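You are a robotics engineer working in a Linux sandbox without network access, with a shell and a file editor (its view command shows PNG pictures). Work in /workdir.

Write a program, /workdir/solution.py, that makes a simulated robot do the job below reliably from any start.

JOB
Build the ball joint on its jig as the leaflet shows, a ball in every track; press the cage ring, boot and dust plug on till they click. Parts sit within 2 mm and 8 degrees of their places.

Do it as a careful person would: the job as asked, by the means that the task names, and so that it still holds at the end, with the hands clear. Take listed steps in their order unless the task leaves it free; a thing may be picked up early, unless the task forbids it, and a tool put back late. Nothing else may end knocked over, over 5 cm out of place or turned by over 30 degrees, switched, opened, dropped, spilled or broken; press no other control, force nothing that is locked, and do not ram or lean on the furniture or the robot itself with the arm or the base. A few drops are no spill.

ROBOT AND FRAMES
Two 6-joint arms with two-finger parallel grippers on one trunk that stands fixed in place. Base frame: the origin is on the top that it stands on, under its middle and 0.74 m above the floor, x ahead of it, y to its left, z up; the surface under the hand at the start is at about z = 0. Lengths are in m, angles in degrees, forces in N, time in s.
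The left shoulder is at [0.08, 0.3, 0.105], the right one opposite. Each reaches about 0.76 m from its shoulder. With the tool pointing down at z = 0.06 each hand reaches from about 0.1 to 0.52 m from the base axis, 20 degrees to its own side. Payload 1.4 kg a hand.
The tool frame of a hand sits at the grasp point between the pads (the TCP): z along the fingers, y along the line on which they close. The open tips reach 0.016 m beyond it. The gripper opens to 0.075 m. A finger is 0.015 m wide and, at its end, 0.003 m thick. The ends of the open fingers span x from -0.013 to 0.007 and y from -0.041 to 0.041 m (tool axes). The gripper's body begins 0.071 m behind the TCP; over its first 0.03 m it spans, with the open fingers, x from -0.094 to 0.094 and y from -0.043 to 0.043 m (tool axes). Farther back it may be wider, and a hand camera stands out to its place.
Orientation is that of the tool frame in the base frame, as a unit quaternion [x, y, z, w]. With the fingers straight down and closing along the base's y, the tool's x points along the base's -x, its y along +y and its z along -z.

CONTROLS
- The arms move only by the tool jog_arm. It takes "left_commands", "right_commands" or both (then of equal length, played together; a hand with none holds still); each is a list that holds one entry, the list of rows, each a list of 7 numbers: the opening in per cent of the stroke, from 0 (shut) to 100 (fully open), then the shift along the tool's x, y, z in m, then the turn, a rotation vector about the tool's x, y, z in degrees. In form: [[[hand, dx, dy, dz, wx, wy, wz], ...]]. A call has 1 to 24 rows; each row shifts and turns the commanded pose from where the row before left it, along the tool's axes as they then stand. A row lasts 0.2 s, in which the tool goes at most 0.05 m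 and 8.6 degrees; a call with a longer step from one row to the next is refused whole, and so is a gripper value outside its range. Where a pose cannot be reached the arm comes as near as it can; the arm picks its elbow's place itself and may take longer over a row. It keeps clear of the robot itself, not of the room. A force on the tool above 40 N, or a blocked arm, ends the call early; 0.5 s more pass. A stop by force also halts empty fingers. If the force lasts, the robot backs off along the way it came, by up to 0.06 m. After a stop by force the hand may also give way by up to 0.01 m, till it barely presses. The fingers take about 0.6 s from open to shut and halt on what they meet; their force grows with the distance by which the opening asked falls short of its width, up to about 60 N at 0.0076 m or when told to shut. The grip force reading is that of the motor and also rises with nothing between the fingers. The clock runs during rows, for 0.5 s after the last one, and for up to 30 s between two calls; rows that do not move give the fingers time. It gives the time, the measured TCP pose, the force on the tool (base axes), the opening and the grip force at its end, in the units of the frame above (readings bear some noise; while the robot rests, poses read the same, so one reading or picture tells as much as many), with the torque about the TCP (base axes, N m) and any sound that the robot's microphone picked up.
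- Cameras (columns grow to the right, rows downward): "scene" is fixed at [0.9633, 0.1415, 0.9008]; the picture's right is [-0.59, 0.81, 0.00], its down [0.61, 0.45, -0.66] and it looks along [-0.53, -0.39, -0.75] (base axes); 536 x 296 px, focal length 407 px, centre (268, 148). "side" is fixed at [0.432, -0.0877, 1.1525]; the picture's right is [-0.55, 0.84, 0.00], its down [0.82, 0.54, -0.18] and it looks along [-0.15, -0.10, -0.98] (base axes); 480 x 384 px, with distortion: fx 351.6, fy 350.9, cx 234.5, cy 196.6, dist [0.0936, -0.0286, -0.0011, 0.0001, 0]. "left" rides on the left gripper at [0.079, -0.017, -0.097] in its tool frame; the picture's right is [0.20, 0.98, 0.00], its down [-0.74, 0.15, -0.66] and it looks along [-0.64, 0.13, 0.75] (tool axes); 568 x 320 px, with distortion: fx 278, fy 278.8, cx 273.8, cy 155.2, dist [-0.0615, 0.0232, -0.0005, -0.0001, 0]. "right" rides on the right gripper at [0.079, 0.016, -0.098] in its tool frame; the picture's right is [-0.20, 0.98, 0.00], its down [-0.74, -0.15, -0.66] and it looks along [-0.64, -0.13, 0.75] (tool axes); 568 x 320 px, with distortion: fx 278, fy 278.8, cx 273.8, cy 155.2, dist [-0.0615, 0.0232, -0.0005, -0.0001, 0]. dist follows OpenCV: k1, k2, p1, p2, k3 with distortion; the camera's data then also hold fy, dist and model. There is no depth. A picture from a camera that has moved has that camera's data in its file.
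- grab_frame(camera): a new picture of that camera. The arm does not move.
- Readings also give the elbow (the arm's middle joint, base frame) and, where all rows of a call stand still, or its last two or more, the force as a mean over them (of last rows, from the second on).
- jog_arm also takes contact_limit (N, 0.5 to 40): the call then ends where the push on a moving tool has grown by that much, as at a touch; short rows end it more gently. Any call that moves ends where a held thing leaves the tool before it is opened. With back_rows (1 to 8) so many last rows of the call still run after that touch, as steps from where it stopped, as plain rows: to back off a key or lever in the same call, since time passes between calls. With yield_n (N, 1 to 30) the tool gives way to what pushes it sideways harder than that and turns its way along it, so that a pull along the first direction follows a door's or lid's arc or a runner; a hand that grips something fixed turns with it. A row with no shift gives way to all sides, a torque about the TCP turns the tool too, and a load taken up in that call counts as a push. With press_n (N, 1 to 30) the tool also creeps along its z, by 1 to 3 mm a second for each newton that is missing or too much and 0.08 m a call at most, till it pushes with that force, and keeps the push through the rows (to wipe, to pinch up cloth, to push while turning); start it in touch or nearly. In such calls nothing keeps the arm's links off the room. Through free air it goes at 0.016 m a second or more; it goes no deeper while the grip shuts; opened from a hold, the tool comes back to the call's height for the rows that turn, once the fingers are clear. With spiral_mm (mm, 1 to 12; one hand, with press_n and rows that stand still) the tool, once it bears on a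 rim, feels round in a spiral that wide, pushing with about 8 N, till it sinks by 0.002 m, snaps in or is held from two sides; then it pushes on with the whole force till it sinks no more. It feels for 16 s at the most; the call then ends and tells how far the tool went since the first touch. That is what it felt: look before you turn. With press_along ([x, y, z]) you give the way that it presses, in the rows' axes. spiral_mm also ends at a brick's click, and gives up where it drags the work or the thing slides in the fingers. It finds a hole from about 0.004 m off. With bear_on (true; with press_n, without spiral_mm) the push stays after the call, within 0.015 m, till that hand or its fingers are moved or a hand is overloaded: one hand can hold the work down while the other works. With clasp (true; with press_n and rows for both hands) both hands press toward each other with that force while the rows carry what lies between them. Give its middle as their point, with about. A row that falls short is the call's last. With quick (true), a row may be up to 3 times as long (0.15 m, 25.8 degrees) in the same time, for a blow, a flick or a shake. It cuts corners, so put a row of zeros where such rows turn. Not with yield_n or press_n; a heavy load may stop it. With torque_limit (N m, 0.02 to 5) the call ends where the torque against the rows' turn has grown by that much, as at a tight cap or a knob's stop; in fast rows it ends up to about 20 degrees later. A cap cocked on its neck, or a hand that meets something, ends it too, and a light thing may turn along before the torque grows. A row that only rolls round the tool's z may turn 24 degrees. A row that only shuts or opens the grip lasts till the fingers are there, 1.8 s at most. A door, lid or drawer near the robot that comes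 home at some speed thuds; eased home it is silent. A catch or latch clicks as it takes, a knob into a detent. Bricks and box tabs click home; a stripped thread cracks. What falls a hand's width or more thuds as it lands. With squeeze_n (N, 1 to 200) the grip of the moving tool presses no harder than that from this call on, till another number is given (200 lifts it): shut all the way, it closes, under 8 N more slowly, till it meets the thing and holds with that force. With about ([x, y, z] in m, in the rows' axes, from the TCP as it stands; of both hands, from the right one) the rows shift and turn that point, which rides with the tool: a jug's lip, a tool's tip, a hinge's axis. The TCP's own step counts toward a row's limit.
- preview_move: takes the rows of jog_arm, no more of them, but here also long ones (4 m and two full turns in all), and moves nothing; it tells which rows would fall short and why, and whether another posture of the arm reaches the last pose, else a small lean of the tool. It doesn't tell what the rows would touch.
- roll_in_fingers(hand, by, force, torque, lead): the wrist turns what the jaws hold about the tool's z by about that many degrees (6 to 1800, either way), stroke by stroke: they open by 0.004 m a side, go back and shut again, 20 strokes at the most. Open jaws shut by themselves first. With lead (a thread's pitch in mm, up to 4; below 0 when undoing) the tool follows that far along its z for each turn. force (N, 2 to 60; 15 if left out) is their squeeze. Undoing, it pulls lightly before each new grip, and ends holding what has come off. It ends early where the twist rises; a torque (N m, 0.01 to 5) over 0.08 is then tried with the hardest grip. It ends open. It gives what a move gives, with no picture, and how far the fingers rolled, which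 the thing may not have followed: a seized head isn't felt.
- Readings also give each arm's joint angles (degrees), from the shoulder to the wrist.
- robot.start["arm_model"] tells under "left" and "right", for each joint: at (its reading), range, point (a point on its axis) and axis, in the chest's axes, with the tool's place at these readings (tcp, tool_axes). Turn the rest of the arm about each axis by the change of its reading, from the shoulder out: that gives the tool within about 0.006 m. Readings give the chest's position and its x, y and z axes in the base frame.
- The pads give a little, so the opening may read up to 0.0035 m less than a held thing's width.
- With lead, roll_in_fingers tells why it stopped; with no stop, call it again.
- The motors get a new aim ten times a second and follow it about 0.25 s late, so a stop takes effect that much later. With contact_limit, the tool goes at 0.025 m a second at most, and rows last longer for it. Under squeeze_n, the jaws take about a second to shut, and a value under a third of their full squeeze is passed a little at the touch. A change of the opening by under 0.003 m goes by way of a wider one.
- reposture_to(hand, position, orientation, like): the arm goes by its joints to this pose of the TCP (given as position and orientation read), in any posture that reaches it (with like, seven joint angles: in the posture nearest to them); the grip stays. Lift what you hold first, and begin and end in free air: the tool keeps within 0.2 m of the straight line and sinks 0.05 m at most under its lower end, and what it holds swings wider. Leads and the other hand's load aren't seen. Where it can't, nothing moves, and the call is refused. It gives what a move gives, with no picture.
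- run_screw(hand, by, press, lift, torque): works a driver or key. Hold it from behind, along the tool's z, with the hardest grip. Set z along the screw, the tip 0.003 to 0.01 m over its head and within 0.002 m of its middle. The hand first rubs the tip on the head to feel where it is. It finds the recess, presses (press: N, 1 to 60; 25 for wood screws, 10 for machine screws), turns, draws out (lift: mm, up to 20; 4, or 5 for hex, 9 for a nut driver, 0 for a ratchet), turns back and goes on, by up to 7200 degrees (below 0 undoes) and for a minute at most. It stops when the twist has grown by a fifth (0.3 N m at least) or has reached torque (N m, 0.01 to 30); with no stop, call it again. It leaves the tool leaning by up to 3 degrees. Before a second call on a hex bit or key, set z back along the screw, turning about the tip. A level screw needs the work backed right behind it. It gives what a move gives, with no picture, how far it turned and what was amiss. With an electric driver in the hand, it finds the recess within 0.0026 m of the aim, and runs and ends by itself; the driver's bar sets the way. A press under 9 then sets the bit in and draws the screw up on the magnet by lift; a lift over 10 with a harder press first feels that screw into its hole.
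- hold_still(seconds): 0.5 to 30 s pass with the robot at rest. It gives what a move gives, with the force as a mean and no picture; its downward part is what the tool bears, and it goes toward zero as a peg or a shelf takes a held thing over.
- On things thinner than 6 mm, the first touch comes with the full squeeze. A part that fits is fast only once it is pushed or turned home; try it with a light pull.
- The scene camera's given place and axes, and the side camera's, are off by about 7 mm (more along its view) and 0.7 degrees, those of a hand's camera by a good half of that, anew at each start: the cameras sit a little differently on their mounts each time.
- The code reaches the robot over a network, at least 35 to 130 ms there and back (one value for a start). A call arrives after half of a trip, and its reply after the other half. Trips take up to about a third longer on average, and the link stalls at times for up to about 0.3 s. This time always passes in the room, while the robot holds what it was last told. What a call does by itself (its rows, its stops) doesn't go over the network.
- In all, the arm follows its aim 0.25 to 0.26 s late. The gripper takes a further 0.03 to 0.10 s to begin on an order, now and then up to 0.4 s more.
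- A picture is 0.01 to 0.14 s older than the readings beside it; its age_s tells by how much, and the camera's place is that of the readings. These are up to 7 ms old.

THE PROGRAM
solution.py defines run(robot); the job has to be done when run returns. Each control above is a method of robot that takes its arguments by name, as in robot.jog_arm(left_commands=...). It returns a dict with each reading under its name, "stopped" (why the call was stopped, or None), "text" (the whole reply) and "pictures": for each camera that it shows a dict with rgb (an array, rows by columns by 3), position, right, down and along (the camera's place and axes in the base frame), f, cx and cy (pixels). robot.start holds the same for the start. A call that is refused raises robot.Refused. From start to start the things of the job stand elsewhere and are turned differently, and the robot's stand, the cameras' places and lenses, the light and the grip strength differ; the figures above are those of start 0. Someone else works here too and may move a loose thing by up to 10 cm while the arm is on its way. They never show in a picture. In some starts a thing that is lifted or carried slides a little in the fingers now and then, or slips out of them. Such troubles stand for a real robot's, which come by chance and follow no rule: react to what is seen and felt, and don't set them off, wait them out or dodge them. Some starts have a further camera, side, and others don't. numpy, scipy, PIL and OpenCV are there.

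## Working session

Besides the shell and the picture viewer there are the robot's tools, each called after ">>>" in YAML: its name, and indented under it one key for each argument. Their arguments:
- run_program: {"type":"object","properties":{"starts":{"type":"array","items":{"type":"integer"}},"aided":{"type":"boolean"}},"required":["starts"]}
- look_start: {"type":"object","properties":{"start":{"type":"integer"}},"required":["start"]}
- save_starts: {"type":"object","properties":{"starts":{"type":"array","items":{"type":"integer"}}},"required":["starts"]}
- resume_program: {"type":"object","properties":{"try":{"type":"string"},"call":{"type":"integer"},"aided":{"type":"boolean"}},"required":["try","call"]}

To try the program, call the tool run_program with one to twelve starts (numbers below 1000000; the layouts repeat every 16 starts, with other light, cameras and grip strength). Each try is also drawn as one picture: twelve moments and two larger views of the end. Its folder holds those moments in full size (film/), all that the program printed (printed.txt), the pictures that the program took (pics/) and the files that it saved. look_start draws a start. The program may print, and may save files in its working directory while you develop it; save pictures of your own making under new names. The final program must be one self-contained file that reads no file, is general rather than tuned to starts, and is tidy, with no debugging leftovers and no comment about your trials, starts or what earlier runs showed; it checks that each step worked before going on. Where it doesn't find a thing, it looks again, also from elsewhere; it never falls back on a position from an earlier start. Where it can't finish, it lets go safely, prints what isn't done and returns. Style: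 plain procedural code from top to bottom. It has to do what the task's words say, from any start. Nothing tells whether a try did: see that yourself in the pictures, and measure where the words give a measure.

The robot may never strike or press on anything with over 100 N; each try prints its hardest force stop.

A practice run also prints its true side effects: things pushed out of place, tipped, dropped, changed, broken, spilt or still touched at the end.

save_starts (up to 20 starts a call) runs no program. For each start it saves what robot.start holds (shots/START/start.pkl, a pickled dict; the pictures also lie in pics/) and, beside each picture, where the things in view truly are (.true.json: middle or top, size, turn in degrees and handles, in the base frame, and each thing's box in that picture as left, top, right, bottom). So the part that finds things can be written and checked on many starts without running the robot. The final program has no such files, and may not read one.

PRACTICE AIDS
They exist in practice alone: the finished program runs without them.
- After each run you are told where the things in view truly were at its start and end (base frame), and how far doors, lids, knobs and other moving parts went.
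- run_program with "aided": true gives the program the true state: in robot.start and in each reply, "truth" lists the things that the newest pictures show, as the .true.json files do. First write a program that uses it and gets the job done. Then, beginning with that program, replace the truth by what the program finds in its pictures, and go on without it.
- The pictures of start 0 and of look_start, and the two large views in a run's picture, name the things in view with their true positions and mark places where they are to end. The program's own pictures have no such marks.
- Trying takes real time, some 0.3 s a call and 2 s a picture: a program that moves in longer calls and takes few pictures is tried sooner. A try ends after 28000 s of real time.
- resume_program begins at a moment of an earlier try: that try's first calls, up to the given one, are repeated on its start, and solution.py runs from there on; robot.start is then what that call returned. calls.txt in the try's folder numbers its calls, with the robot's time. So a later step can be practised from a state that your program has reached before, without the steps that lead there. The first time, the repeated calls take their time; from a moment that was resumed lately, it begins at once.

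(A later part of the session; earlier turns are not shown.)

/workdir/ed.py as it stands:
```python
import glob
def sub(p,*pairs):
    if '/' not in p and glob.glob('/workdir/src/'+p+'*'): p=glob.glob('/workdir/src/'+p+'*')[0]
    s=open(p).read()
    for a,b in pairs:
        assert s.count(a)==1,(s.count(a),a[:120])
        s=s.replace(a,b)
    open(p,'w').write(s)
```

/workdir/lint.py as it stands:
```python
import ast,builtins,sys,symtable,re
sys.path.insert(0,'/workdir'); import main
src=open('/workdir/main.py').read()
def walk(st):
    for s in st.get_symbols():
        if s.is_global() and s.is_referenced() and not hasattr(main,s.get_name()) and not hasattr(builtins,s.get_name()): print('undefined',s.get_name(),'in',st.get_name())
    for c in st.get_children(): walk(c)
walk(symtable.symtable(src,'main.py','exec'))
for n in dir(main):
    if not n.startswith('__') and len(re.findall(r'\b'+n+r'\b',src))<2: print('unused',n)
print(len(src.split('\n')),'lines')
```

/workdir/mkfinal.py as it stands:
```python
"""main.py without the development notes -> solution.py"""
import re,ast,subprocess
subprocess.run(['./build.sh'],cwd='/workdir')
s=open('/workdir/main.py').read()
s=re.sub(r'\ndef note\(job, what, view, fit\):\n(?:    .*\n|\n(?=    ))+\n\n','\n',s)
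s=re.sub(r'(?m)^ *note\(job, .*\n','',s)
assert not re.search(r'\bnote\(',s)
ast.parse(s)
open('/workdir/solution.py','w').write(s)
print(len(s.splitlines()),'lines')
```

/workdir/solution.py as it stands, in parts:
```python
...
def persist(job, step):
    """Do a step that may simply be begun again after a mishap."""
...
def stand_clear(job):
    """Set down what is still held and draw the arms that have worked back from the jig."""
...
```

```bash
cd /workdir && sed -n 1660,2075p solution.py
```

```text
# and the pitches of the tool that will do (degrees).

GRIPS = {"outer race": (10.0, 11.4, range(0, 41, 5)), "ball cage": (8.0, 55.7, range(-35, 46, 5)),
         "inner race": (22.5, 30.3, range(-45, 46, 5)), "ball": (1.2, 15.0, range(-35, 46, 5)),
         "cage ring": (4.5, 55.2, range(-35, 46, 5)), "boot": (52.0, 31.2, range(-45, 51, 5)),
         "dust plug": (15.5, 14.8, range(-45, 46, 5))}
SPARE = 7 * MM


def is_lying(thing):
    return thing["kind"] in LYING and tilt_of(thing["pose"]) > 55 * DEG


def grasps(kind, lying=False):
    """Tool poses in a part's frame: (families, headings, 4, 4). A family differs only by the part's symmetry."""
    height, _, pitches = GRIPS[kind]
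    pitches = [-45, -40, *range(40, 90, 5)] if lying else pitches
    depth = 0.45 * (SHAPES[kind]["height"] / MM - height)
    around = turn("z", np.pi / 2 + np.arange(0, 360, 60 if kind in ("outer race", "ball cage") else 15) * DEG)
    families = []
    for aside in (-33.8, 33.8) if kind == "outer race" else (0.0,):
        for pitch in np.array(pitches) * DEG:
            back = max(depth * (np.tan(min(41 * DEG - pitch, 50 * DEG)) - np.tan(pitch)) / 2, -7.0)
            tip = np.array([-back, aside, height + 6.6 * abs(np.sin(pitch))]) * MM
            families.append(around @ shift(*tip) @ pointing(0, pitch) @ shift(0.7 * MM, 0, -TIP))
    return np.array(families)


def grasps_of(job, thing):
    """Tool poses in a thing's frame. A ball on the jig's plate is taken with the side of the pads, to keep off the jig."""
    poses = grasps(thing["kind"], is_lying(thing))
    if thing["kind"] == "ball" and over_plate(job, thing["pose"][:3, 3]):
        outward, across = unit((inverse(thing["pose"]) @ jig_pose(job))[:3, 3] * [-1, -1, 0]), poses[..., :3, 1]
        poses[..., :3, 3] += 3.5 * MM * (outward - across * (across @ outward)[..., None])
    return poses


def open_width(kind):
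    return GRIPS[kind][1] * MM + 2 * SPARE


def pose_costs(job, hand, poses, rise, opening, skip=()):
    """How awkward it is to come down to each tool pose from that far above; infinite where it cannot be done."""
    flat = poses.reshape(-1, 4, 4)
    joints = joints_for(hand, np.array([shift(z=rise * part) @ flat for part in (0, 0.3, 1)]))
    room, costs = joint_room(joints).min(0), np.full(len(flat), np.inf)
    fine = room > 3 * DEG
    if fine.any():
        apart = np.array([gaps(job, hand, level[fine], opening, skip=skip) for level in joints])
        clutter, solid = apart[..., 0].min(0), apart[..., 3:].min(0)
        reach = np.linalg.norm(flat[fine, :2, 3] - shoulder(hand)[:2], axis=1)
        costs[fine] = ((np.arccos(-flat[fine, 2, 2]) / (25 * DEG)) ** 2 + 6 * DEG / room[fine] + (reach / 0.45) ** 2
                       + np.clip((0.008 - clutter) / 0.01, 0, 3) + np.where(solid > -0.7 * MM, 4 * np.exp(-solid.clip(0) / (5 * MM)), np.inf).sum(1)
                       + 3 * (apart[..., LEAFLET_AND_WALL].min((0, 2)) < 0.02)
                       + np.clip((0.022 - apart[..., BODY].min((0, 2))) / 0.006, 0, 4) + 0.5 * (joints[0, fine, 5] / np.pi) ** 2)
    return costs.reshape(poses.shape[:-2])


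def pick_rise(thing):
    """How far above its grasp the tool first stops to look."""
    foot, kind = thing["pose"][2, 3], thing["kind"]
    return max(SHAPES[kind]["height"] + 0.02, CLUTTER + 0.015 - foot) - GRIPS[kind][0] * MM


def pick_costs(job, hand, thing):
    return pose_costs(job, hand, thing["pose"] @ grasps_of(job, thing), pick_rise(thing), open_width(thing["kind"]), [thing])


# ---------------------------------------------------------------- where parts go
#
# Per kind, heights of the part's foot on the jig (mm): where it sits, where it begins to meet
# the work, and where it passes over it.

HEIGHTS = {"outer race": (20.0, 25.0, 58.0), "ball cage": (25.0, 45.8, 58.0), "inner race": (25.0, 49.0, 58.0),
           "ball": (28.0, 45.8, 68.0), "cage ring": (44.0, 45.8, 68.0), "boot": (39.3, 49.5, 70.0),
           "dust plug": (98.5, 109.0, 120.0)}
TRACK_RADIUS, RACE_TOP = 27.5 * MM, 45.8 * MM


def mounted(job, kind=None):
    return [thing for thing in job["things"] if thing["place"] == "jig" and kind in (None, thing["kind"])]


def free_seats(job, kind):
    """Where such a part's foot belongs, relative to the jig, at the height 0."""
    base = upright(mounted(job, "outer race")[0]["from_jig"], 0.0) if mounted(job, "outer race") else np.eye(4)
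    if kind == "ball":
        seats = base @ turn("z", (np.arange(6) + 0.5) * SIXTH) @ shift(TRACK_RADIUS)
        return [seat for seat in seats if all(np.linalg.norm((ball["from_jig"] - seat)[:2, 3]) > 0.01 for ball in mounted(job, "ball"))]
    if kind == "dust plug":
        return [upright(mounted(job, "boot")[0]["from_jig"], 0.0)]
    return [np.eye(4) if kind == "inner race" else base]


def tip_height(kind, poses):
    """Height of the lowest corner of the finger tips round such a part, at these tool poses."""
    corners = np.array([(x, y * GRIPS[kind][1] / 2, TIP / MM, 1 / MM) for x in (-7.3, 6) for y in (-1, 1)]) * MM
    return (poses[..., 2, :] @ corners.T).min(-1)


def release_height(kind, holds):
    """How low the part's foot gets before the finger tips, at these tool poses in its frame, come near the outer race."""
    return np.maximum(HEIGHTS[kind][0] * MM, (RACE_TOP + 1.2 * MM - tip_height(kind, holds)) * (kind != "outer race"))


def seat_costs(job, hand, kind, seat, holds, skip=()):
    """Costs of letting a part go over a seat, for tool poses given in the part's frame."""
    poses, loose = jig_pose(job) @ seat @ holds, release_height(kind, holds)
    poses[..., 2, 3] += loose
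    return pose_costs(job, hand, poses, HEIGHTS[kind][2] * MM - loose.min(), GRIPS[kind][1] * MM + 6 * MM, skip)


def family_costs(kind, costs):
    """The cost of each family of grasps at its best heading; a ball can be turned any way in the air."""
    return np.full(len(costs), costs.min()) if kind == "ball" else costs.min(1)


def hand_costs(job, hand):
    """It takes time to bring the other arm into play."""
    return 2.0 if "calibrated" not in job[hand] else 0.7 if job[hand]["parked"] else 0.0


def to_jig_costs(job, hand, thing):
    kind = thing["kind"]
    return np.min([family_costs(kind, seat_costs(job, hand, kind, seat, grasps(kind), [thing])) for seat in free_seats(job, kind)], 0)


def free_spots(job, kind):
    """Poses on bare bench with room all round for such a part."""
    room = job["chart"]["distances"][..., 0][chart_cells(job, job["spots"])]
    for thing in standing(job):
        room = np.minimum(room, np.linalg.norm(job["spots"] - thing["pose"][:3, 3], axis=1) - SHAPES[thing["kind"]]["radius"])
    return [shift(*spot) for spot in job["spots"][room > SHAPES[kind]["radius"] + 0.03]]


def plan_move(job, thing, aside=False):
    """The hand and grasp with which to take a thing, and a spot on the bench if it must change hands or grasp there."""
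    kind, plans = thing["kind"], []
    taking = {hand: pick_costs(job, hand, thing) + hand_costs(job, hand) for hand in SIDE}
    onward = {hand: to_jig_costs(job, hand, thing) for hand in SIDE}

    def consider(hand, costs, spot=None):
        best = np.unravel_index(costs.argmin(), costs.shape)
        plans.append((costs[best], hand, grasps_of(job, thing)[best], spot))

    for hand in SIDE:
        later = (np.arccos(-grasps_of(job, thing)[..., 2, 2]) / (30 * DEG)) ** 2 if is_lying(thing) else onward[hand][:, None]
        consider(hand, taking[hand] + later + (np.inf if aside else 0))
    if not is_lying(thing) and min(plan[0] for plan in plans) > 13 + min(costs.min() for costs in onward.values()):
        for hand in [hand for hand in SIDE if np.isfinite(taking[hand]).any()]:
            for second in [second for second in SIDE if np.isfinite(onward[second]).any()]:
                def stretch(spot):
                    reaches = [np.linalg.norm(spot[:2, 3] - shoulder(side)[:2]) - 0.3 for side in (hand, second)]
                    return np.dot(reaches, reaches) + 0.1 * np.sum((spot - jig_pose(job))[:2, 3] ** 2)
                for spot in sorted(free_spots(job, kind), key=stretch)[:4]:
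                    there = {side: pick_costs(job, side, dict(thing, pose=spot)) for side in (hand, second)}
                    later = (there[second] + onward[second][:, None]).min() + 3
                    consider(hand, taking[hand] + family_costs(kind, there[hand])[:, None] + later, spot)
    best = min(plans, key=lambda plan: plan[0])
    return best[1:] if np.isfinite(best[0]) else None


# ---------------------------------------------------------------- taking a part

MOST_SEARCHES = 36  # looks over the bench for any one part
BALL_SQUEEZE = 15.0  # N; a ball that is caught askew would shoot away from a harder grip


def others_than(job, thing):
    return [other for other in job["things"] if other is not thing and other.get("merit", 1) > SURE * (other["kind"] == "ball")]


def place_ball(job, ball, foot, sureness):
    """Put a ball where it best suits its lines of sight, the later ones counting more, and a height for its foot."""
    eyes, ways = np.array(ball["sights"]).transpose(1, 0, 2)
    across = (np.eye(3) - ways[:, :, None] * ways[:, None]) * 0.7 ** np.arange(len(ways))[::-1, None, None]
    rows, targets = np.vstack([*across, [0, 0, sureness]]), np.r_[(across @ eyes[..., None]).ravel(), (foot + BALL) * sureness]
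    set_pose(job, ball, shift(*np.linalg.lstsq(rows, targets, rcond=None)[0]) @ shift(z=-BALL))
    ball["foot"] = foot, sureness


def relocate_ball(job, view, ball, reach):
    """Find a ball near where it is thought to be."""
    around = spots_round(view, apply(ball["pose"], [0, 0, BALL]), reach)
    odds, eye, close = ball_odds(view, around), view["camera"][:3, 3], reach < 0.01
    middle, likeness = centre_ball(job, view, around.reshape(-1, 3)[odds.argmax()])
    if ball["merit"] > 0.2 and (abs(ball["from_jig"][:2, 3] - [-0.05, 0]) < [0.018, 0.04]).all():
        likeness = max(likeness, 1.1)  # on the jig's label the letters round a ball are as busy as it is
    if likeness < 0.75 or odds.max() + 8 * likeness < (3 if close else 5):
        return False
    if not close:
        ball.update(sights=[], foot=(PLATE, 2.0) if over_plate(job, on_level(view, project(view, middle), BALL + PLATE)[0]) else (0.0, 0.2))
    ball["sights"].append((eye, unit(middle - eye)))
    place_ball(job, ball, *ball["foot"])
    return True


def relocate(job, view, thing, reach):
    """Find a thing anew within that reach of its place, and correct the arm's height by it."""
    refresh(job)
    mark_bare(job, view)
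    kind, others = thing["kind"], others_than(job, thing)
    perched = over_plate(job, thing["pose"][:3, 3]) or tilt_of(thing["pose"]) > 4 * DEG
    if perched:
        check_jig(job, view["hand"], view)
    if kind == "ball":
        return relocate_ball(job, view, thing, reach)
    variants, doubt = headings(kind, 7.5 * DEG) if reach > 8 * MM else None, reach / MM / 2.5
    fit = locate(view, thing, spread(doubt, 3) if perched else spread((doubt, doubt, 3), (0.7, 0.7, 4)), others, variants=variants)
    if part_merit(view, kind, fit) <= 0:
        return False
    if perched:
        set_pose(job, thing, fit["pose"])
        return True
    in_camera, level = inverse(view["camera"]) @ fit["pose"], upright(fit["pose"], 0.0)
    learn(job, view, fit, seen_by(job, view["hand"], lambda state: level), spread((40, 40, 0.6), (0.5, 0.5, 30)))
    refresh(job)
    fit = locate(view, dict(thing, pose=upright(view["camera"] @ in_camera, 0.0)), spread((1.5, 1.5, 0.3), (0.15, 0.15, 2)), others)
    if fit is None:
        return False
    set_pose(job, thing, upright(fit["pose"], 0.0) if SHAPES[kind]["period"] else shift(*fit["pose"][:2, 3]) @ turn("z", yaw_of(thing["pose"])))
    return True


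def go_straight(job, hand, pose, pace, push=None):
    path = straight_path(hand, true_tool(job, hand), pose)
    if joint_room(path).min() < 0:
        raise Mishap("a pose is out of the %s arm's reach" % hand)
    follow(job, hand, path, pace, push)
    refresh(job)


def lift(job, hand, rise):
    """Lift the tool straight up by that much; from where the arm's reach ends it also draws inward."""
    start = true_tool(job, hand)
    path = straight_path(hand, start, shift(z=rise) @ start)
    within = np.cumprod(joint_room(path) > 0.5 * DEG) > 0
    path = np.vstack([true_joints(job, hand), path[within]])
    if not within.all():
        path = filled([*path, raised(hand, path[-1], start[2, 3] + rise)])
    if rise > 0:
        with suppress(OutOfReach):
            follow(job, hand, path[1:], SLOW)
    refresh(job)


def lift_clear(job, hand):
    """Lift the fingers, or what they hold, above whatever may stand round them."""
    refresh(job)
    thing, tool = job[hand]["held"], true_tool(job, hand)
    lowest = tool[2, 3] - TIP if thing is None else edge_points(thing["kind"], thing["pose"])[:, 2].min(initial=thing["pose"][2, 3])
    work = max(part["pose"][2, 3] + SHAPES[part["kind"]]["height"] for part in mounted(job))
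    lift(job, hand, (work if over_plate(job, tool[:3, 3]) else CLUTTER) + MARGIN - lowest)


def holds(job, hand, kind, give=4.0):
    """Whether the fingers stand as far apart as that part is wide, less what the pads give (mm)."""
    return -give < job[hand]["opening"] / MM - GRIPS[kind][1] < 2.5


def check_held(job, hand, view):
    """Find how a held part sits in the fingers. A ball's outline is too faint for that; its width must do."""
    thing = job[hand]["held"]
    refresh(job)
    if not holds(job, hand, thing["kind"]):
        raise Mishap("the %s is not between the fingers" % thing["kind"])
    if thing["kind"] == "ball":
        return
    to_thing = adjoint(inverse(thing["in_tool"]) @ shift(z=TIP / 2))
    for size in (1, 3):
        doubt = to_thing @ spread((1.5 * size, 0.3, 1.5 * size), (0.4 * size, 1.5 * size, 1.5 * size)) @ to_thing.T
        fit = locate(view, thing, doubt)
        if fit is not None and fit["score"] > LEAST_SCORE[thing["kind"]] - 0.05:
            thing["in_tool"] = inverse(view["tool"]) @ fit["pose"]
            refresh(job)
            return
    raise Mishap("the %s cannot be made out in the fingers" % thing["kind"])


def find_anew(job, hand, thing, reach):
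    """Look at a thing once more. If it is gone from its place, the bench round there has to be searched."""
    view = look(job, hand)
    if not relocate(job, view, thing, reach):
        job["decoys"].append(thing["from_jig"])
        forget(job, thing)
        observe(job, view)
        lose(job, thing, 0.1)
        raise Mishap("the %s is not where it was seen" % thing["kind"])
    chart_view(job, view)
    chart_obstacles(job)


def on_plate(job):
    return [ball for ball in on_bench(job, "ball") if ball["merit"] > SURE and over_plate(job, ball["pose"][:3, 3])]


def choose_thing(job, kind, aside):
    """The surest thing of a kind that can be taken, and the plan for it; the bench is searched till there is one."""
    for searches in range(MOST_SEARCHES + 1):
        least = (0.2 if kind == "ball" else 0.06) / (1 + searches // 4)
        sure = on_plate(job) if aside else [thing for thing in on_bench(job, kind) if thing["merit"] > least]
        for thing in sorted(sure, key=lambda thing: np.linalg.norm(thing["from_jig"][:2, 3]) * (kind == "ball") - 3 * min(thing["merit"], 0.3)):
            plan = plan_move(job, thing, aside)
            if plan is not None:
                return thing, plan
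            suspect(job, thing["pose"][:3, 3], 0.08 / (1 + searches))
            thing["merit"] -= 0.04
            if thing["merit"] <= 0:
                forget(job, thing)
        if aside and (searches > 2 or not sure) or job["searches"] > MOST_SEARCHES:
            break
        search_once(job, SIDE if searches > 2 else [hand for hand in SIDE if "calibrated" in job[hand]])
    raise Trouble("no %s was found within reach" % kind)


def approach(job, kind, aside):
    """Bring an open hand above a part and see it there. Gives the part and the plan for it."""
    for _ in range(12):
        thing, (hand, grasp, spot) = choose_thing(job, kind, aside)
        planned = thing["from_jig"]
        if "calibrated" not in job[hand]:
            take_turn(job, hand, joints_for(hand, thing["pose"] @ grasp)[None])
            continue
        pose = thing["pose"] @ grasp
        above, down = joints_for(hand, np.array([shift(*(np.r_[-pose[:2, 2], 1] * pick_rise(thing))) @ pose, pose]))
        take_turn(job, hand, np.array([above, down]))
        set_grip(job, hand, open_width(kind))
        if joint_room(above) < 0 or not travel(job, hand, above, onward=[down]):
            bar(job, hand, joints_for(hand, shift(z=pick_rise(thing)) @ pose))
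            continue
        find_anew(job, hand, thing, 0.022)
        moved = inverse(planned) @ thing["from_jig"]
        if np.linalg.norm(moved[:3, 3]) < 0.014 and abs(yaw_of(moved)) < 12 * DEG:
            return thing, hand, grasp, spot
    raise Mishap("the hand cannot get to the %s" % kind)


def dead_band(job, hand):
    """How far above or below its aim the joints' friction may leave the tool."""
    return np.linalg.norm((true_tool(job, hand)[:3, 3] - shoulder(hand))[:2]) * 0.8 * DEG


def feel_for_foot(job, hand, ball):
    """Lower the fingers round a ball till they touch what it lies on, for a picture does not tell how far down that is."""
    start, step = true_tool(job, hand), max(4 * MM, dead_band(job, hand))
    path = joints_for(hand, np.array([shift(z=-drop) @ start for drop in np.arange(1, 12) * step]))
    heights = [start[2, 3]]
    follow(job, hand, path[:1], SLOW, push=0)
    for onward in np.diff(path[joint_room(path) > 0], axis=0):
        heights.append(true_tool(job, hand)[2, 3])
        if len(heights) > 2 and heights[-2] - heights[-1] < 0.35 * step and heights[-3] - heights[-1] < step:
            break
        send_commands(job, hand, [[job[hand]["command"] + onward]], SLOW)
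    place_ball(job, ball, tip_height("ball", true_tool(job, hand)), 1.0)
    lift(job, hand, step)


def straddle(job, hand, thing, grasp):
    """Lower the open fingers round a part, looking on the way."""
    kind, hover = thing["kind"], 2.5 * MM * (thing["kind"] == "ball")

    def over(height):
        return shift(z=height) @ thing["pose"] @ grasp
    go_straight(job, hand, over(max(SHAPES[kind]["height"] + 5 * MM - GRIPS[kind][0] * MM, 0.015)), GENTLE)
    find_anew(job, hand, thing, 7 * MM)
    if kind == "ball" and over_plate(job, thing["pose"][:3, 3]):
        settle(job, hand, over(0.015), 1.2 * MM)
    elif kind == "ball":
        settle(job, hand, over(0.015), 3 * MM, 2)
        feel_for_foot(job, hand, thing)
    go_straight(job, hand, over(hover), SLOW, push=0)
    short = (true_tool(job, hand) - over(hover))[2, 3]
    find_anew(job, hand, thing, 4 * MM)
    if min(short, (true_tool(job, hand) - over(hover))[2, 3]) > max(6 * MM, dead_band(job, hand) + MM):
        raise Mishap("the fingers did not get down round the %s" % kind)
    settle(job, hand, over(hover), 1.3 * MM, 3)
    if kind == "ball":
        go_straight(job, hand, over(0.0), SLOW, push=1.5)


def take(job, kind, aside=False):
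    """Take a part up. Gives the hand, and a spot on the bench if the part must be passed on there."""
    thing, hand, grasp, spot = approach(job, kind, aside)
    first_seen = thing["pose"]
    straddle(job, hand, thing, grasp)
    if has_gone_home(job, thing):
        raise Mishap("the %s has slipped into its place" % kind)
    set_grip(job, hand, 0.0, BALL_SQUEEZE if kind == "ball" else 200.0)
    if not holds(job, hand, kind, 2.7 if kind == "ball" else 4.0):
        set_grip(job, hand, open_width(kind))
        set_pose(job, thing, first_seen)["merit"] /= 2
        raise Mishap("the fingers missed the %s" % kind)
    in_tool, measured = inverse(grasp), inverse(true_tool(job, hand)) @ thing["pose"]
    in_tool[[0, 2], 3] = measured[[0, 2], 3]
    for double in near(job, thing["pose"], 0.03 if kind == "ball" else np.inf):
        if double is not thing and double["kind"] == kind:
            forget(job, double)
    thing.pop("lost at", None)
    thing.update(place="hand", hand=hand, in_tool=in_tool, borne=True)
    job[hand]["held"] = thing
    lift(job, hand, 0.015)
    check_held(job, hand, look(job, hand))
    lift_clear(job, hand)
    return hand, spot


# ---------------------------------------------------------------- putting a part in its place

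SNAPPING = ("cage ring", "boot", "dust plug")
TOLERANCES = {"inner race": 1.3 * MM, "ball": 1.5 * MM, "outer race": 0.8 * MM}


def easiest_hold(job, hand, places, costs_at):
    """The place, turned within the held part's symmetry, that is easiest to reach; None if none can be."""
    thing = job[hand]["held"]
    kind, turns = thing["kind"], turn("z", np.arange(0, 2 * np.pi - 1e-6, SHAPES[thing["kind"]]["period"] or 15 * DEG))
```

```bash
cd /workdir && sed -n 2075,2480p solution.py
```

```text
    kind, turns = thing["kind"], turn("z", np.arange(0, 2 * np.pi - 1e-6, SHAPES[thing["kind"]]["period"] or 15 * DEG))
    holds_ = turns @ inverse(thing["in_tool"])
    if kind == "ball":
        holds_ = grasps(kind).reshape(-1, 4, 4)
        holds_[:, :3, 3] = [0, 0, BALL] - holds_[:, :3, :3] @ apply(thing["in_tool"], [0, 0, BALL])
    costs = np.array([costs_at(place, holds_) for place in places])
    if not np.isfinite(costs).any():
        return None
    which, how = np.unravel_index(costs.argmin(), costs.shape)
    if kind == "ball":
        thing["in_tool"] = inverse(holds_[how])
        return places[which]
    return places[which] @ turns[how]


def tool_for(job, hand, seat, height):
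    """The tool's pose with the held part's foot that high over a seat, which is given relative to the jig."""
    return jig_pose(job) @ seat @ shift(z=height) @ inverse(job[hand]["held"]["in_tool"])


def off_seat(job, hand, seat):
    """The held part's pose relative to its seat."""
    return inverse(jig_pose(job) @ seat) @ true_tool(job, hand) @ job[hand]["held"]["in_tool"]


def carry(job, hand, seat, height, lowest):
    """Bring the held part to a height over a seat, from where it can go on down to the lowest height."""
    goal, down = (joints_for(hand, tool_for(job, hand, seat, z)) for z in (height, lowest))
    take_turn(job, hand, goal[None])
    if joint_room(np.array([goal, down])).min() < 0 or not travel(job, hand, goal, GENTLE, onward=[down]):
        bar(job, hand, np.nan_to_num(goal, nan=9.0))
        raise Mishap("there is no clear way for the %s" % job[hand]["held"]["kind"])


def let_go(job, hand, place, pose, rise):
    """Take the load off the arm, open the fingers a little and lift them away."""
    thing = job[hand]["held"]
    go_straight(job, hand, true_tool(job, hand), SLOW, push=0)
    job[hand]["held"], job["released"], thing["place"] = None, thing if place == "jig" else None, place
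    set_pose(job, thing, pose)
    set_grip(job, hand, GRIPS[thing["kind"]][1] * MM + 6 * MM)
    lift(job, hand, rise)
    chart_obstacles(job)


def held_sideways(thing):
    """By how much a part that was picked up lying has to lean when it is set down, for the tool to clear the bench."""
    pitch = np.arctan2(-thing["in_tool"][0, 2], -thing["in_tool"][2, 2])
    return pitch - 40 * DEG if thing["kind"] in LYING and pitch > 53 * DEG else 0.0


def set_down(job, hand, spot=None):
    """Put the held part on a free spot of the bench. One that has to lean rights itself when it is let go."""
    thing, here = job[hand]["held"], true_tool(job, hand)[:3, 3]
    kind, over = thing["kind"], CLUTTER + MARGIN
    if held_sideways(thing):
        righted = shift(z=TIP / 2) @ turn("y", -held_sideways(thing)) @ shift(z=-TIP / 2) @ thing["in_tool"]
        thing["in_tool"] = righted @ shift(z=edge_points(kind, inverse(righted) @ thing["in_tool"])[:, 2].min())
    spots = [spot] if spot is not None else sorted(free_spots(job, kind), key=lambda spot: np.linalg.norm(spot[:3, 3] - here))[:8]
    spot = easiest_hold(job, hand, spots, lambda spot, holds_: pose_costs(job, hand, spot @ holds_, over, open_width(kind)))
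    if spot is None:
        raise Trouble("there is no room to set the %s down" % kind)
    seat = inverse(jig_pose(job)) @ spot
    carry(job, hand, seat, over, 0.0)
    go_straight(job, hand, tool_for(job, hand, seat, 4 * MM), SLOW)
    thing["borne"] = False
    go_straight(job, hand, tool_for(job, hand, seat, -1.5 * MM), SLOW, push=0)
    thing["merit"] = 0.5
    let_go(job, hand, "bench", spot, pick_rise(dict(thing, pose=spot)))


def check_both(job, hand):
    """Measure the held part and the jig in one picture."""
    view = look(job, hand)
    check_held(job, hand, view)
    return check_jig(job, hand, view)


def glance_past(job, hand):
    """Step aside to see the jig past the held part."""
    here = true_tool(job, hand)
    for side in (-0.08, 0.08):
        goal = joints_for(hand, here @ shift(y=side))
        if joint_room(goal) > 0 and travel(job, hand, goal, GENTLE, effort=0) and check_jig(job, hand):
            return


def line_up(job, hand, seat, height, tolerance):
    """Bring the held part over its seat, looking at both, till it is within the tolerance."""
    for _ in range(4):
        go_straight(job, hand, tool_for(job, hand, seat, height), SLOW)
        settle(job, hand, tool_for(job, hand, seat, height), tolerance)
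        check_both(job, hand)
        off = off_seat(job, hand, seat)
        if np.linalg.norm(off[:2, 3]) < 1.4 * tolerance and tilt_of(off) < 1.5 * DEG:
            return


def feel_round(job, hand, seat, radius):
    """Bear lightly on the rim and slide the part round in a small circle, twisting it to and fro."""
    height, keyed = off_seat(job, hand, seat)[2, 3], SHAPES[job[hand]["held"]["kind"]]["period"] > 0
    angles = np.linspace(0, 2 * np.pi, 13)
    seats = [seat @ shift(radius * np.cos(a), radius * np.sin(a)) @ turn("z", keyed * radius / 0.03 * np.sin(2 * a)) for a in angles]
    path = joints_for(hand, np.array([tool_for(job, hand, place, height) for place in seats + [seat]]))
    if joint_room(path).min() < 0:
        raise Mishap("a pose is out of the %s arm's reach" % hand)
    follow(job, hand, path, SLOW / 3, push=3.0)


def lower_in(job, hand, seat, height, entered):
    """Lower the held part to a height, feeling round till its foot is below the height entered."""
    go_straight(job, hand, tool_for(job, hand, seat, height), SLOW / 2, push=0)
    for radius in (0.0, 1.0 * MM, 1.8 * MM, 2.6 * MM):
        if radius:
            feel_round(job, hand, seat, radius)
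            go_straight(job, hand, tool_for(job, hand, seat, max(height, off_seat(job, hand, seat)[2, 3] - 3 * MM)), SLOW, push=0)
        check_both(job, hand)
        off = off_seat(job, hand, seat)
        if off[2, 3] < entered or "snap" in job["heard"]:
            return
    raise Mishap("the %s does not go in" % job[hand]["held"]["kind"])


def press_home(job, hand, seat, sits, meets):
    """Enter the held part and press harder step by step till it is heard to snap in. Once it has, it must not be lifted."""
    with suppress(Mishap):
        lower_in(job, hand, seat, max(sits, meets - 6 * MM), max(sits + 1.5 * MM, meets - 2.5 * MM))
        for force in (5.0, 9.0, 14.0, 20.0, 26.0):
            if "snap" not in job["heard"]:
                go_straight(job, hand, tool_for(job, hand, seat, sits), SLOW, push=force)
    if "snap" not in job["heard"]:
        raise Mishap("the %s did not click" % job[hand]["held"]["kind"])


def mount_part(job, hand):
    """Carry the held part to the jig and put it in its place."""
    thing = job[hand]["held"]
    kind = thing["kind"]
    sits, meets, over = np.array(HEIGHTS[kind]) * MM
    seat = easiest_hold(job, hand, free_seats(job, kind), lambda seat, holds_: seat_costs(job, hand, kind, seat, holds_))
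    if seat is None or held_sideways(thing):
        set_down(job, hand)
        raise Mishap("the %s has to be taken anew" % kind)
    carry(job, hand, seat, over, release_height(kind, inverse(thing["in_tool"])))
    if not check_both(job, hand):
        glance_past(job, hand)
        carry(job, hand, seat, over, release_height(kind, inverse(thing["in_tool"])))
    settle(job, hand, tool_for(job, hand, seat, over), 2 * MM, 8)
    line_up(job, hand, seat, meets + 3 * MM, TOLERANCES.get(kind, 0.6 * MM))
    job["heard"], loose = "", release_height(kind, inverse(thing["in_tool"]))
    if kind == "ball":
        go_straight(job, hand, tool_for(job, hand, seat, loose), SLOW, push=0)
    elif kind in SNAPPING:
        press_home(job, hand, seat, sits, meets)
    else:
        lower_in(job, hand, seat, loose - (loose == sits) * MM, loose + 1.7 * MM)
    thing["borne"] = False
    let_go(job, hand, "jig", jig_pose(job) @ seat @ shift(z=sits), over - loose)


# ---------------------------------------------------------------- checking the work

def sheen(job, view, seat):
    """Above 0 if a track shows the busy sheen of a ball, below 0 if it looks empty, 0 if the view does not tell."""
    middle = apply(jig_pose(job) @ seat, [0, 0, HEIGHTS["ball"][0] * MM + BALL])
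    toward, things = view["camera"][:3, 3] - middle, [thing for thing in job["things"] if thing["kind"] != "ball"]
    disc = np.array([(a, b) for a in range(-7, 8) for b in range(-7, 8) if a * a + b * b < 51]) * 0.07
    cap = middle + BALL * unit(0.9 * unit(unit(toward) + [0, 0, 1]) + disc @ np.linalg.svd([toward])[2][1:])
    race = apply(jig_pose(job), circle(37.3, RACE_TOP / MM + 1)[:, :3] * MM)
    cap, race = (project(view, points[in_sight(view, points, things)]) for points in (cap, race))
    if len(cap) < 0.7 * len(disc) or len(race) < 10 or np.linalg.norm(toward) > 0.17 and unit(toward)[2] < 0.7:
        return 0.0
    energy, blue = sample(view["energy"], cap), view["tones"][..., 2]
    return np.mean(energy / (energy + 300)) + np.percentile(sample(blue, cap), 90) / np.median(sample(blue, race)) - 1.5


def filled_tracks(job, hand, seats, belief):
    """Those of the tracks that hold a ball. The views add to the belief till it is firm for each."""
    votes = np.full(len(seats), belief)
    for view in jig_views(job, hand):
        votes += [sheen(job, view, seat) for seat in seats]
        if (abs(votes) > 0.2).all():
            break
    return [seat for seat, vote in zip(seats, votes) if vote > 0]


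def is_seated(kind, off):
    """Whether a part is in its place, given its pose relative to that."""
    period = SHAPES[kind]["period"]
    turned = period and abs(wrap(yaw_of(off), period)) > 6 * DEG
    return np.linalg.norm(off[:2, 3]) < 2.8 * MM and abs(off[2, 3]) < 2.8 * MM and tilt_of(off) < 4 * DEG and not turned


def has_gone_home(job, thing):
    """Whether a loose part has found its place on the jig by itself; if so it counts as fitted."""
    kind = thing["kind"]
    seat = jig_pose(job) @ free_seats(job, kind)[0] @ shift(z=HEIGHTS[kind][0] * MM)
    if kind != "ball" and is_seated(kind, inverse(seat) @ thing["pose"]) and (kind not in SNAPPING or "snap" in job["heard"]):
        set_pose(job, thing, seat)["place"] = "jig"
    return thing["place"] == "jig"


def is_caught(kind, off):
    """Whether a part that is not seated is the cage, down in the outer race where it cannot be gripped."""
    return kind == "ball cage" and np.linalg.norm(off[:2, 3]) < 4 * MM and off[2, 3] < 15 * MM


def level_cage(job, hand, pose):
    """Press with shut fingers on the highest prong of a cage that has caught askew."""
    prongs = (pose @ turn("z", np.arange(6) * SIXTH) @ shift(26 * MM, 0, 18.5 * MM))[:, :3, 3]
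    poses = (shift(*prongs[prongs[:, 2].argmax(), :2], RACE_TOP) @ grasps("ball")).reshape(-1, 4, 4)
    costs = pose_costs(job, hand, poses, 0.03, 0.0)
    pressing = poses[costs.argmin()]
    set_grip(job, hand, 0.0)
    if np.isfinite(costs.min()) and travel(job, hand, joints_for(hand, shift(z=0.03) @ pressing), GENTLE):
        check_jig(job, hand)
        settle(job, hand, shift(z=0.03) @ pressing, MM)
        go_straight(job, hand, pressing, SLOW, push=5.0)
        lift(job, hand, 0.03)
    raise Mishap("the ball cage had caught askew")


def sits_right(job, hand, thing):
    """Whether a part is seen in the place over which it was let go."""
    kind = thing["kind"]
    if kind == "ball":
        return bool(filled_tracks(job, hand, [upright(thing["from_jig"], 0.0)], 0.1))
    for view in jig_views(job, hand):
        fit = locate(view, thing, spread((1, 1, 2), (1, 1, 3)), others_than(job, thing))
        if fit is not None and fit["score"] > LEAST_SCORE[kind] - 0.05:
            off = inverse(thing["pose"]) @ fit["pose"]
            if is_seated(kind, off):
                return True
            if is_caught(kind, off):
                level_cage(job, hand, fit["pose"])
    return False


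def search_jig(job, hand, kind):
    """Look for a lost part on the jig, in its place or perched there. Two views have to agree on it."""
    sits, meets, _ = np.array(HEIGHTS[kind]) * MM
    seats = free_seats(job, kind)
    if kind == "ball":
        for seat in filled_tracks(job, hand, seats, -0.1) if mounted(job, "inner race") else []:
            job["things"].append(set_pose(job, {"kind": kind, "place": "jig"}, jig_pose(job) @ seat @ shift(z=sits)))
        return
    leans = [np.eye(4)] + [turn("z", a) @ turn("x", tilt * DEG) @ turn("z", -a) for tilt in (12, 24) for a in np.arange(6) * SIXTH]
    variants = [lean @ heading for lean in leans for heading in headings(kind, 10 * DEG) or [np.eye(4)]]
    part, seat, glimpses = {"kind": kind, "place": "bench", "merit": 0.2}, seats[0] @ shift(z=sits), job["lost"]["glimpses"]
    for view in jig_views(job, hand):
        mark_bare(job, view)
        for from_jig in glimpses:
            fit = locate(view, dict(part, pose=jig_pose(job) @ from_jig), spread(1.2, 2), mounted(job))
            if part_merit(view, kind, fit) > -0.05:
                if not has_gone_home(job, set_pose(job, part, fit["pose"])) and is_caught(kind, inverse(jig_pose(job) @ seat) @ fit["pose"]):
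                    level_cage(job, hand, fit["pose"])
                job["things"].append(part)
                return
        fits = [locate(view, dict(part, pose=jig_pose(job) @ seat @ shift(z=height)), spread(doubt, 5), mounted(job), variants=variants)
                for height, doubt in ((MM, 3), (meets - sits, 8))]
        fit = max(fits, key=lambda fit: part_merit(view, kind, fit))
        if part_merit(view, kind, fit) > 0:
            glimpses.append(inverse(jig_pose(job)) @ fit["pose"])


def check_released(job):
    """Account for the part that last left the fingers: it sits in its place, or it has to be sought."""
    thing = job["released"]
    if thing["place"] != "jig" or not sits_right(job, thing["hand"], thing):
        print("the %s is not in its place" % thing["kind"])
        thing["place"] = "unknown"
        lose(job, thing, 0.2 if thing["kind"] == "ball" else 0.1)
        if np.linalg.norm((thing["pose"] - jig_pose(job))[:2, 3]) < 0.11:
            search_jig(job, thing["hand"], thing["kind"])
    job["released"] = None


# ---------------------------------------------------------------- the job

ORDER = ["outer race", "ball cage", "inner race"] + ["ball"] * 6 + ["cage ring", "boot", "dust plug"]


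def still_to_fit(job):
    kinds = list(ORDER)
    for thing in job["things"][1:]:
        if thing["place"] == "jig":
            kinds.remove(thing["kind"])
    return kinds


def recover(job):
    """After a mishap: note what has slipped out of the fingers, and lift the working hand clear."""
    for hand in [hand for hand in SIDE if "calibrated" in job[hand] and not job[hand]["parked"]]:
        send_commands(job, hand, [], SLOW, rest=3)
        thing = job[hand]["held"]
        if thing is not None and job[hand]["opening"] < 5 * MM:
            refresh(job)
            forget(job, thing)
            job[hand]["held"], job["released"] = None, thing
        lift_clear(job, hand)


def note_mishap(job, mishap):
    """Say what went wrong and get the arms ready for another try."""
    print("trying again:", mishap)
    for _ in range(3):
        with suppress(Mishap):
            return recover(job)


def persist(job, step):
    """Do a step that may simply be begun again after a mishap."""
    for _ in range(4):
        try:
            return step()
        except Mishap as mishap:
            note_mishap(job, mishap)
    return step()


def fit_part(job, kind, aside=False):
    """Get one part into its place, or only the balls on the plate aside, trying again after each mishap."""
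    failures, done, job["searches"], job["heard"] = 0, len(mounted(job)), 0, ""
    for _ in range(20):
        try:
            hand = next((hand for hand in SIDE if job[hand]["held"]), None)
            if hand is not None and (aside or failures % 3 == 0):
                set_down(job, hand)
                hand = None
            if hand is None and job["released"] is not None:
                check_released(job)
            if len(mounted(job)) > done or aside and not on_plate(job):
                return
            if hand is None:
                hand, spot = take(job, kind, aside)
                failures = 0
                if spot is not None:
                    set_down(job, hand, spot)
                    continue
            mount_part(job, hand)
        except Mishap as mishap:
            note_mishap(job, mishap)
            failures += 1
    raise Trouble("the %s could not be fitted" % kind)


def survey(job, hand):
    """Look the bench over with one arm."""
    take_turn(job, hand)
    for _ in range(6):
        if missing(job):
            search_once(job, [hand])


def clear_plate(job, hand):
    """Take balls off the jig's plate, where the outer race would come to bar the way to them."""
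    for _ in range(3):
        if not on_plate(job):
            return
        with suppress(Trouble):
            fit_part(job, "ball", aside=True)
        if "ball" in missing(job):
            take_turn(job, hand)
            for view in islice(jig_views(job, hand), 1, 3):
                observe(job, view)


def prepare(job):
    """Find the jig, correct the nearer arm by it, find the parts and make room for the work."""
    start_filter(job)
    start_arms(job)
    hand = persist(job, lambda: find_jig(job))
    start_chart(job)
    start_search(job)
    persist(job, lambda: survey(job, hand))
    persist(job, lambda: clear_plate(job, hand))


def stand_clear(job):
    """Set down what is still held and draw the arms that have worked back from the jig."""
    for hand in SIDE:
        if job[hand]["held"] is not None:
            set_down(job, hand)
        if "calibrated" in job[hand] and not job[hand]["parked"]:
            park(job, hand)


def run(robot):
    job = {"robot": robot, "things": [], "heard": "", "released": None, "dice": np.random.default_rng(1)}
    try:
        prepare(job)
        while still_to_fit(job):
            fit_part(job, still_to_fit(job)[0])
        print("the ball joint is built")
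    except Exception as trouble:
        print("stopped: %s. Not fitted: %s" % (trouble, ", ".join(still_to_fit(job))))
    try:
        stand_clear(job)
    except Exception as trouble:
        print("the arms could not be drawn back:", trouble)
```

```bash
cd /workdir && tail -c 200 src/p09_survey.py | cat -A | tail -3; printf '\n\n' >> src/p09_survey.py
PYTHONPATH=. python3 - <<'E'
from ed import sub
sub('p13',("""    try:
        stand_clear(job)
""","""    try:
        persist(job, lambda: stand_clear(job))
"""))
E
python3 mkfinal.py && python3 lint.py; grep -n -B3 '^# -------' solution.py | grep -v '^--' | awk 'NR%4!=0' | grep -v '^[0-9]*-$' | cut -c1-100 | head -40; cp solution.py tmp/final_034.py
```

```text
 thing in job["things"] if thing["place"] != "bench" or thing["merit"] > SURE * (thing["kind"] == "ball")]$
    return [kind for kind in RIMS if kind not in sure] + ["ball"] * (6 - sure.count("ball"))$
2476 lines
undefined x in top
undefined y in top
undefined rim in top
2501 lines
32-    """The robot would not go all the way, to keep clear of itself."""
101-    return np.diag(np.r_[np.broadcast_to(shift_mm, 3) * MM, np.broadcast_to(turn_deg, 3) * DEG] 
183-    return np.concatenate(middles, 1), np.vstack(local)[:, 3], np.repeat(range(4), [len(part) fo
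344-    return np.vstack(edges) * [MM, MM, MM, 1, 1, 1]
591-    return list(turn("z", np.arange(-period / 2, period / 2 - 1e-6, step))) if period else None
719-    return True
887-        follow(job, hand, [joints], SLOW)
1061-    return joints[joint_room(joints) > 7 * DEG]
1266-        yield view
1300-    chart["bare"] |= seen & frontal & (np.linalg.norm(offsets, axis=2) < 0.6)
1483-            forget(job, ball)
1559-        job["lost"] = {"kind": thing["kind"], "from_jig": thing.get("lost at", inverse(jig_pose
1656-    return [kind for kind in RIMS if kind not in sure] + ["ball"] * (6 - sure.count("ball"))
1727-    return pose_costs(job, hand, thing["pose"] @ grasps_of(job, thing), pick_rise(thing), open_
1821-    return best[1:] if np.isfinite(best[0]) else None
2065-    return hand, spot
2234-    let_go(job, hand, "jig", jig_pose(job) @ seat @ shift(z=sits), over - loose)
2351-    job["released"] = None
```

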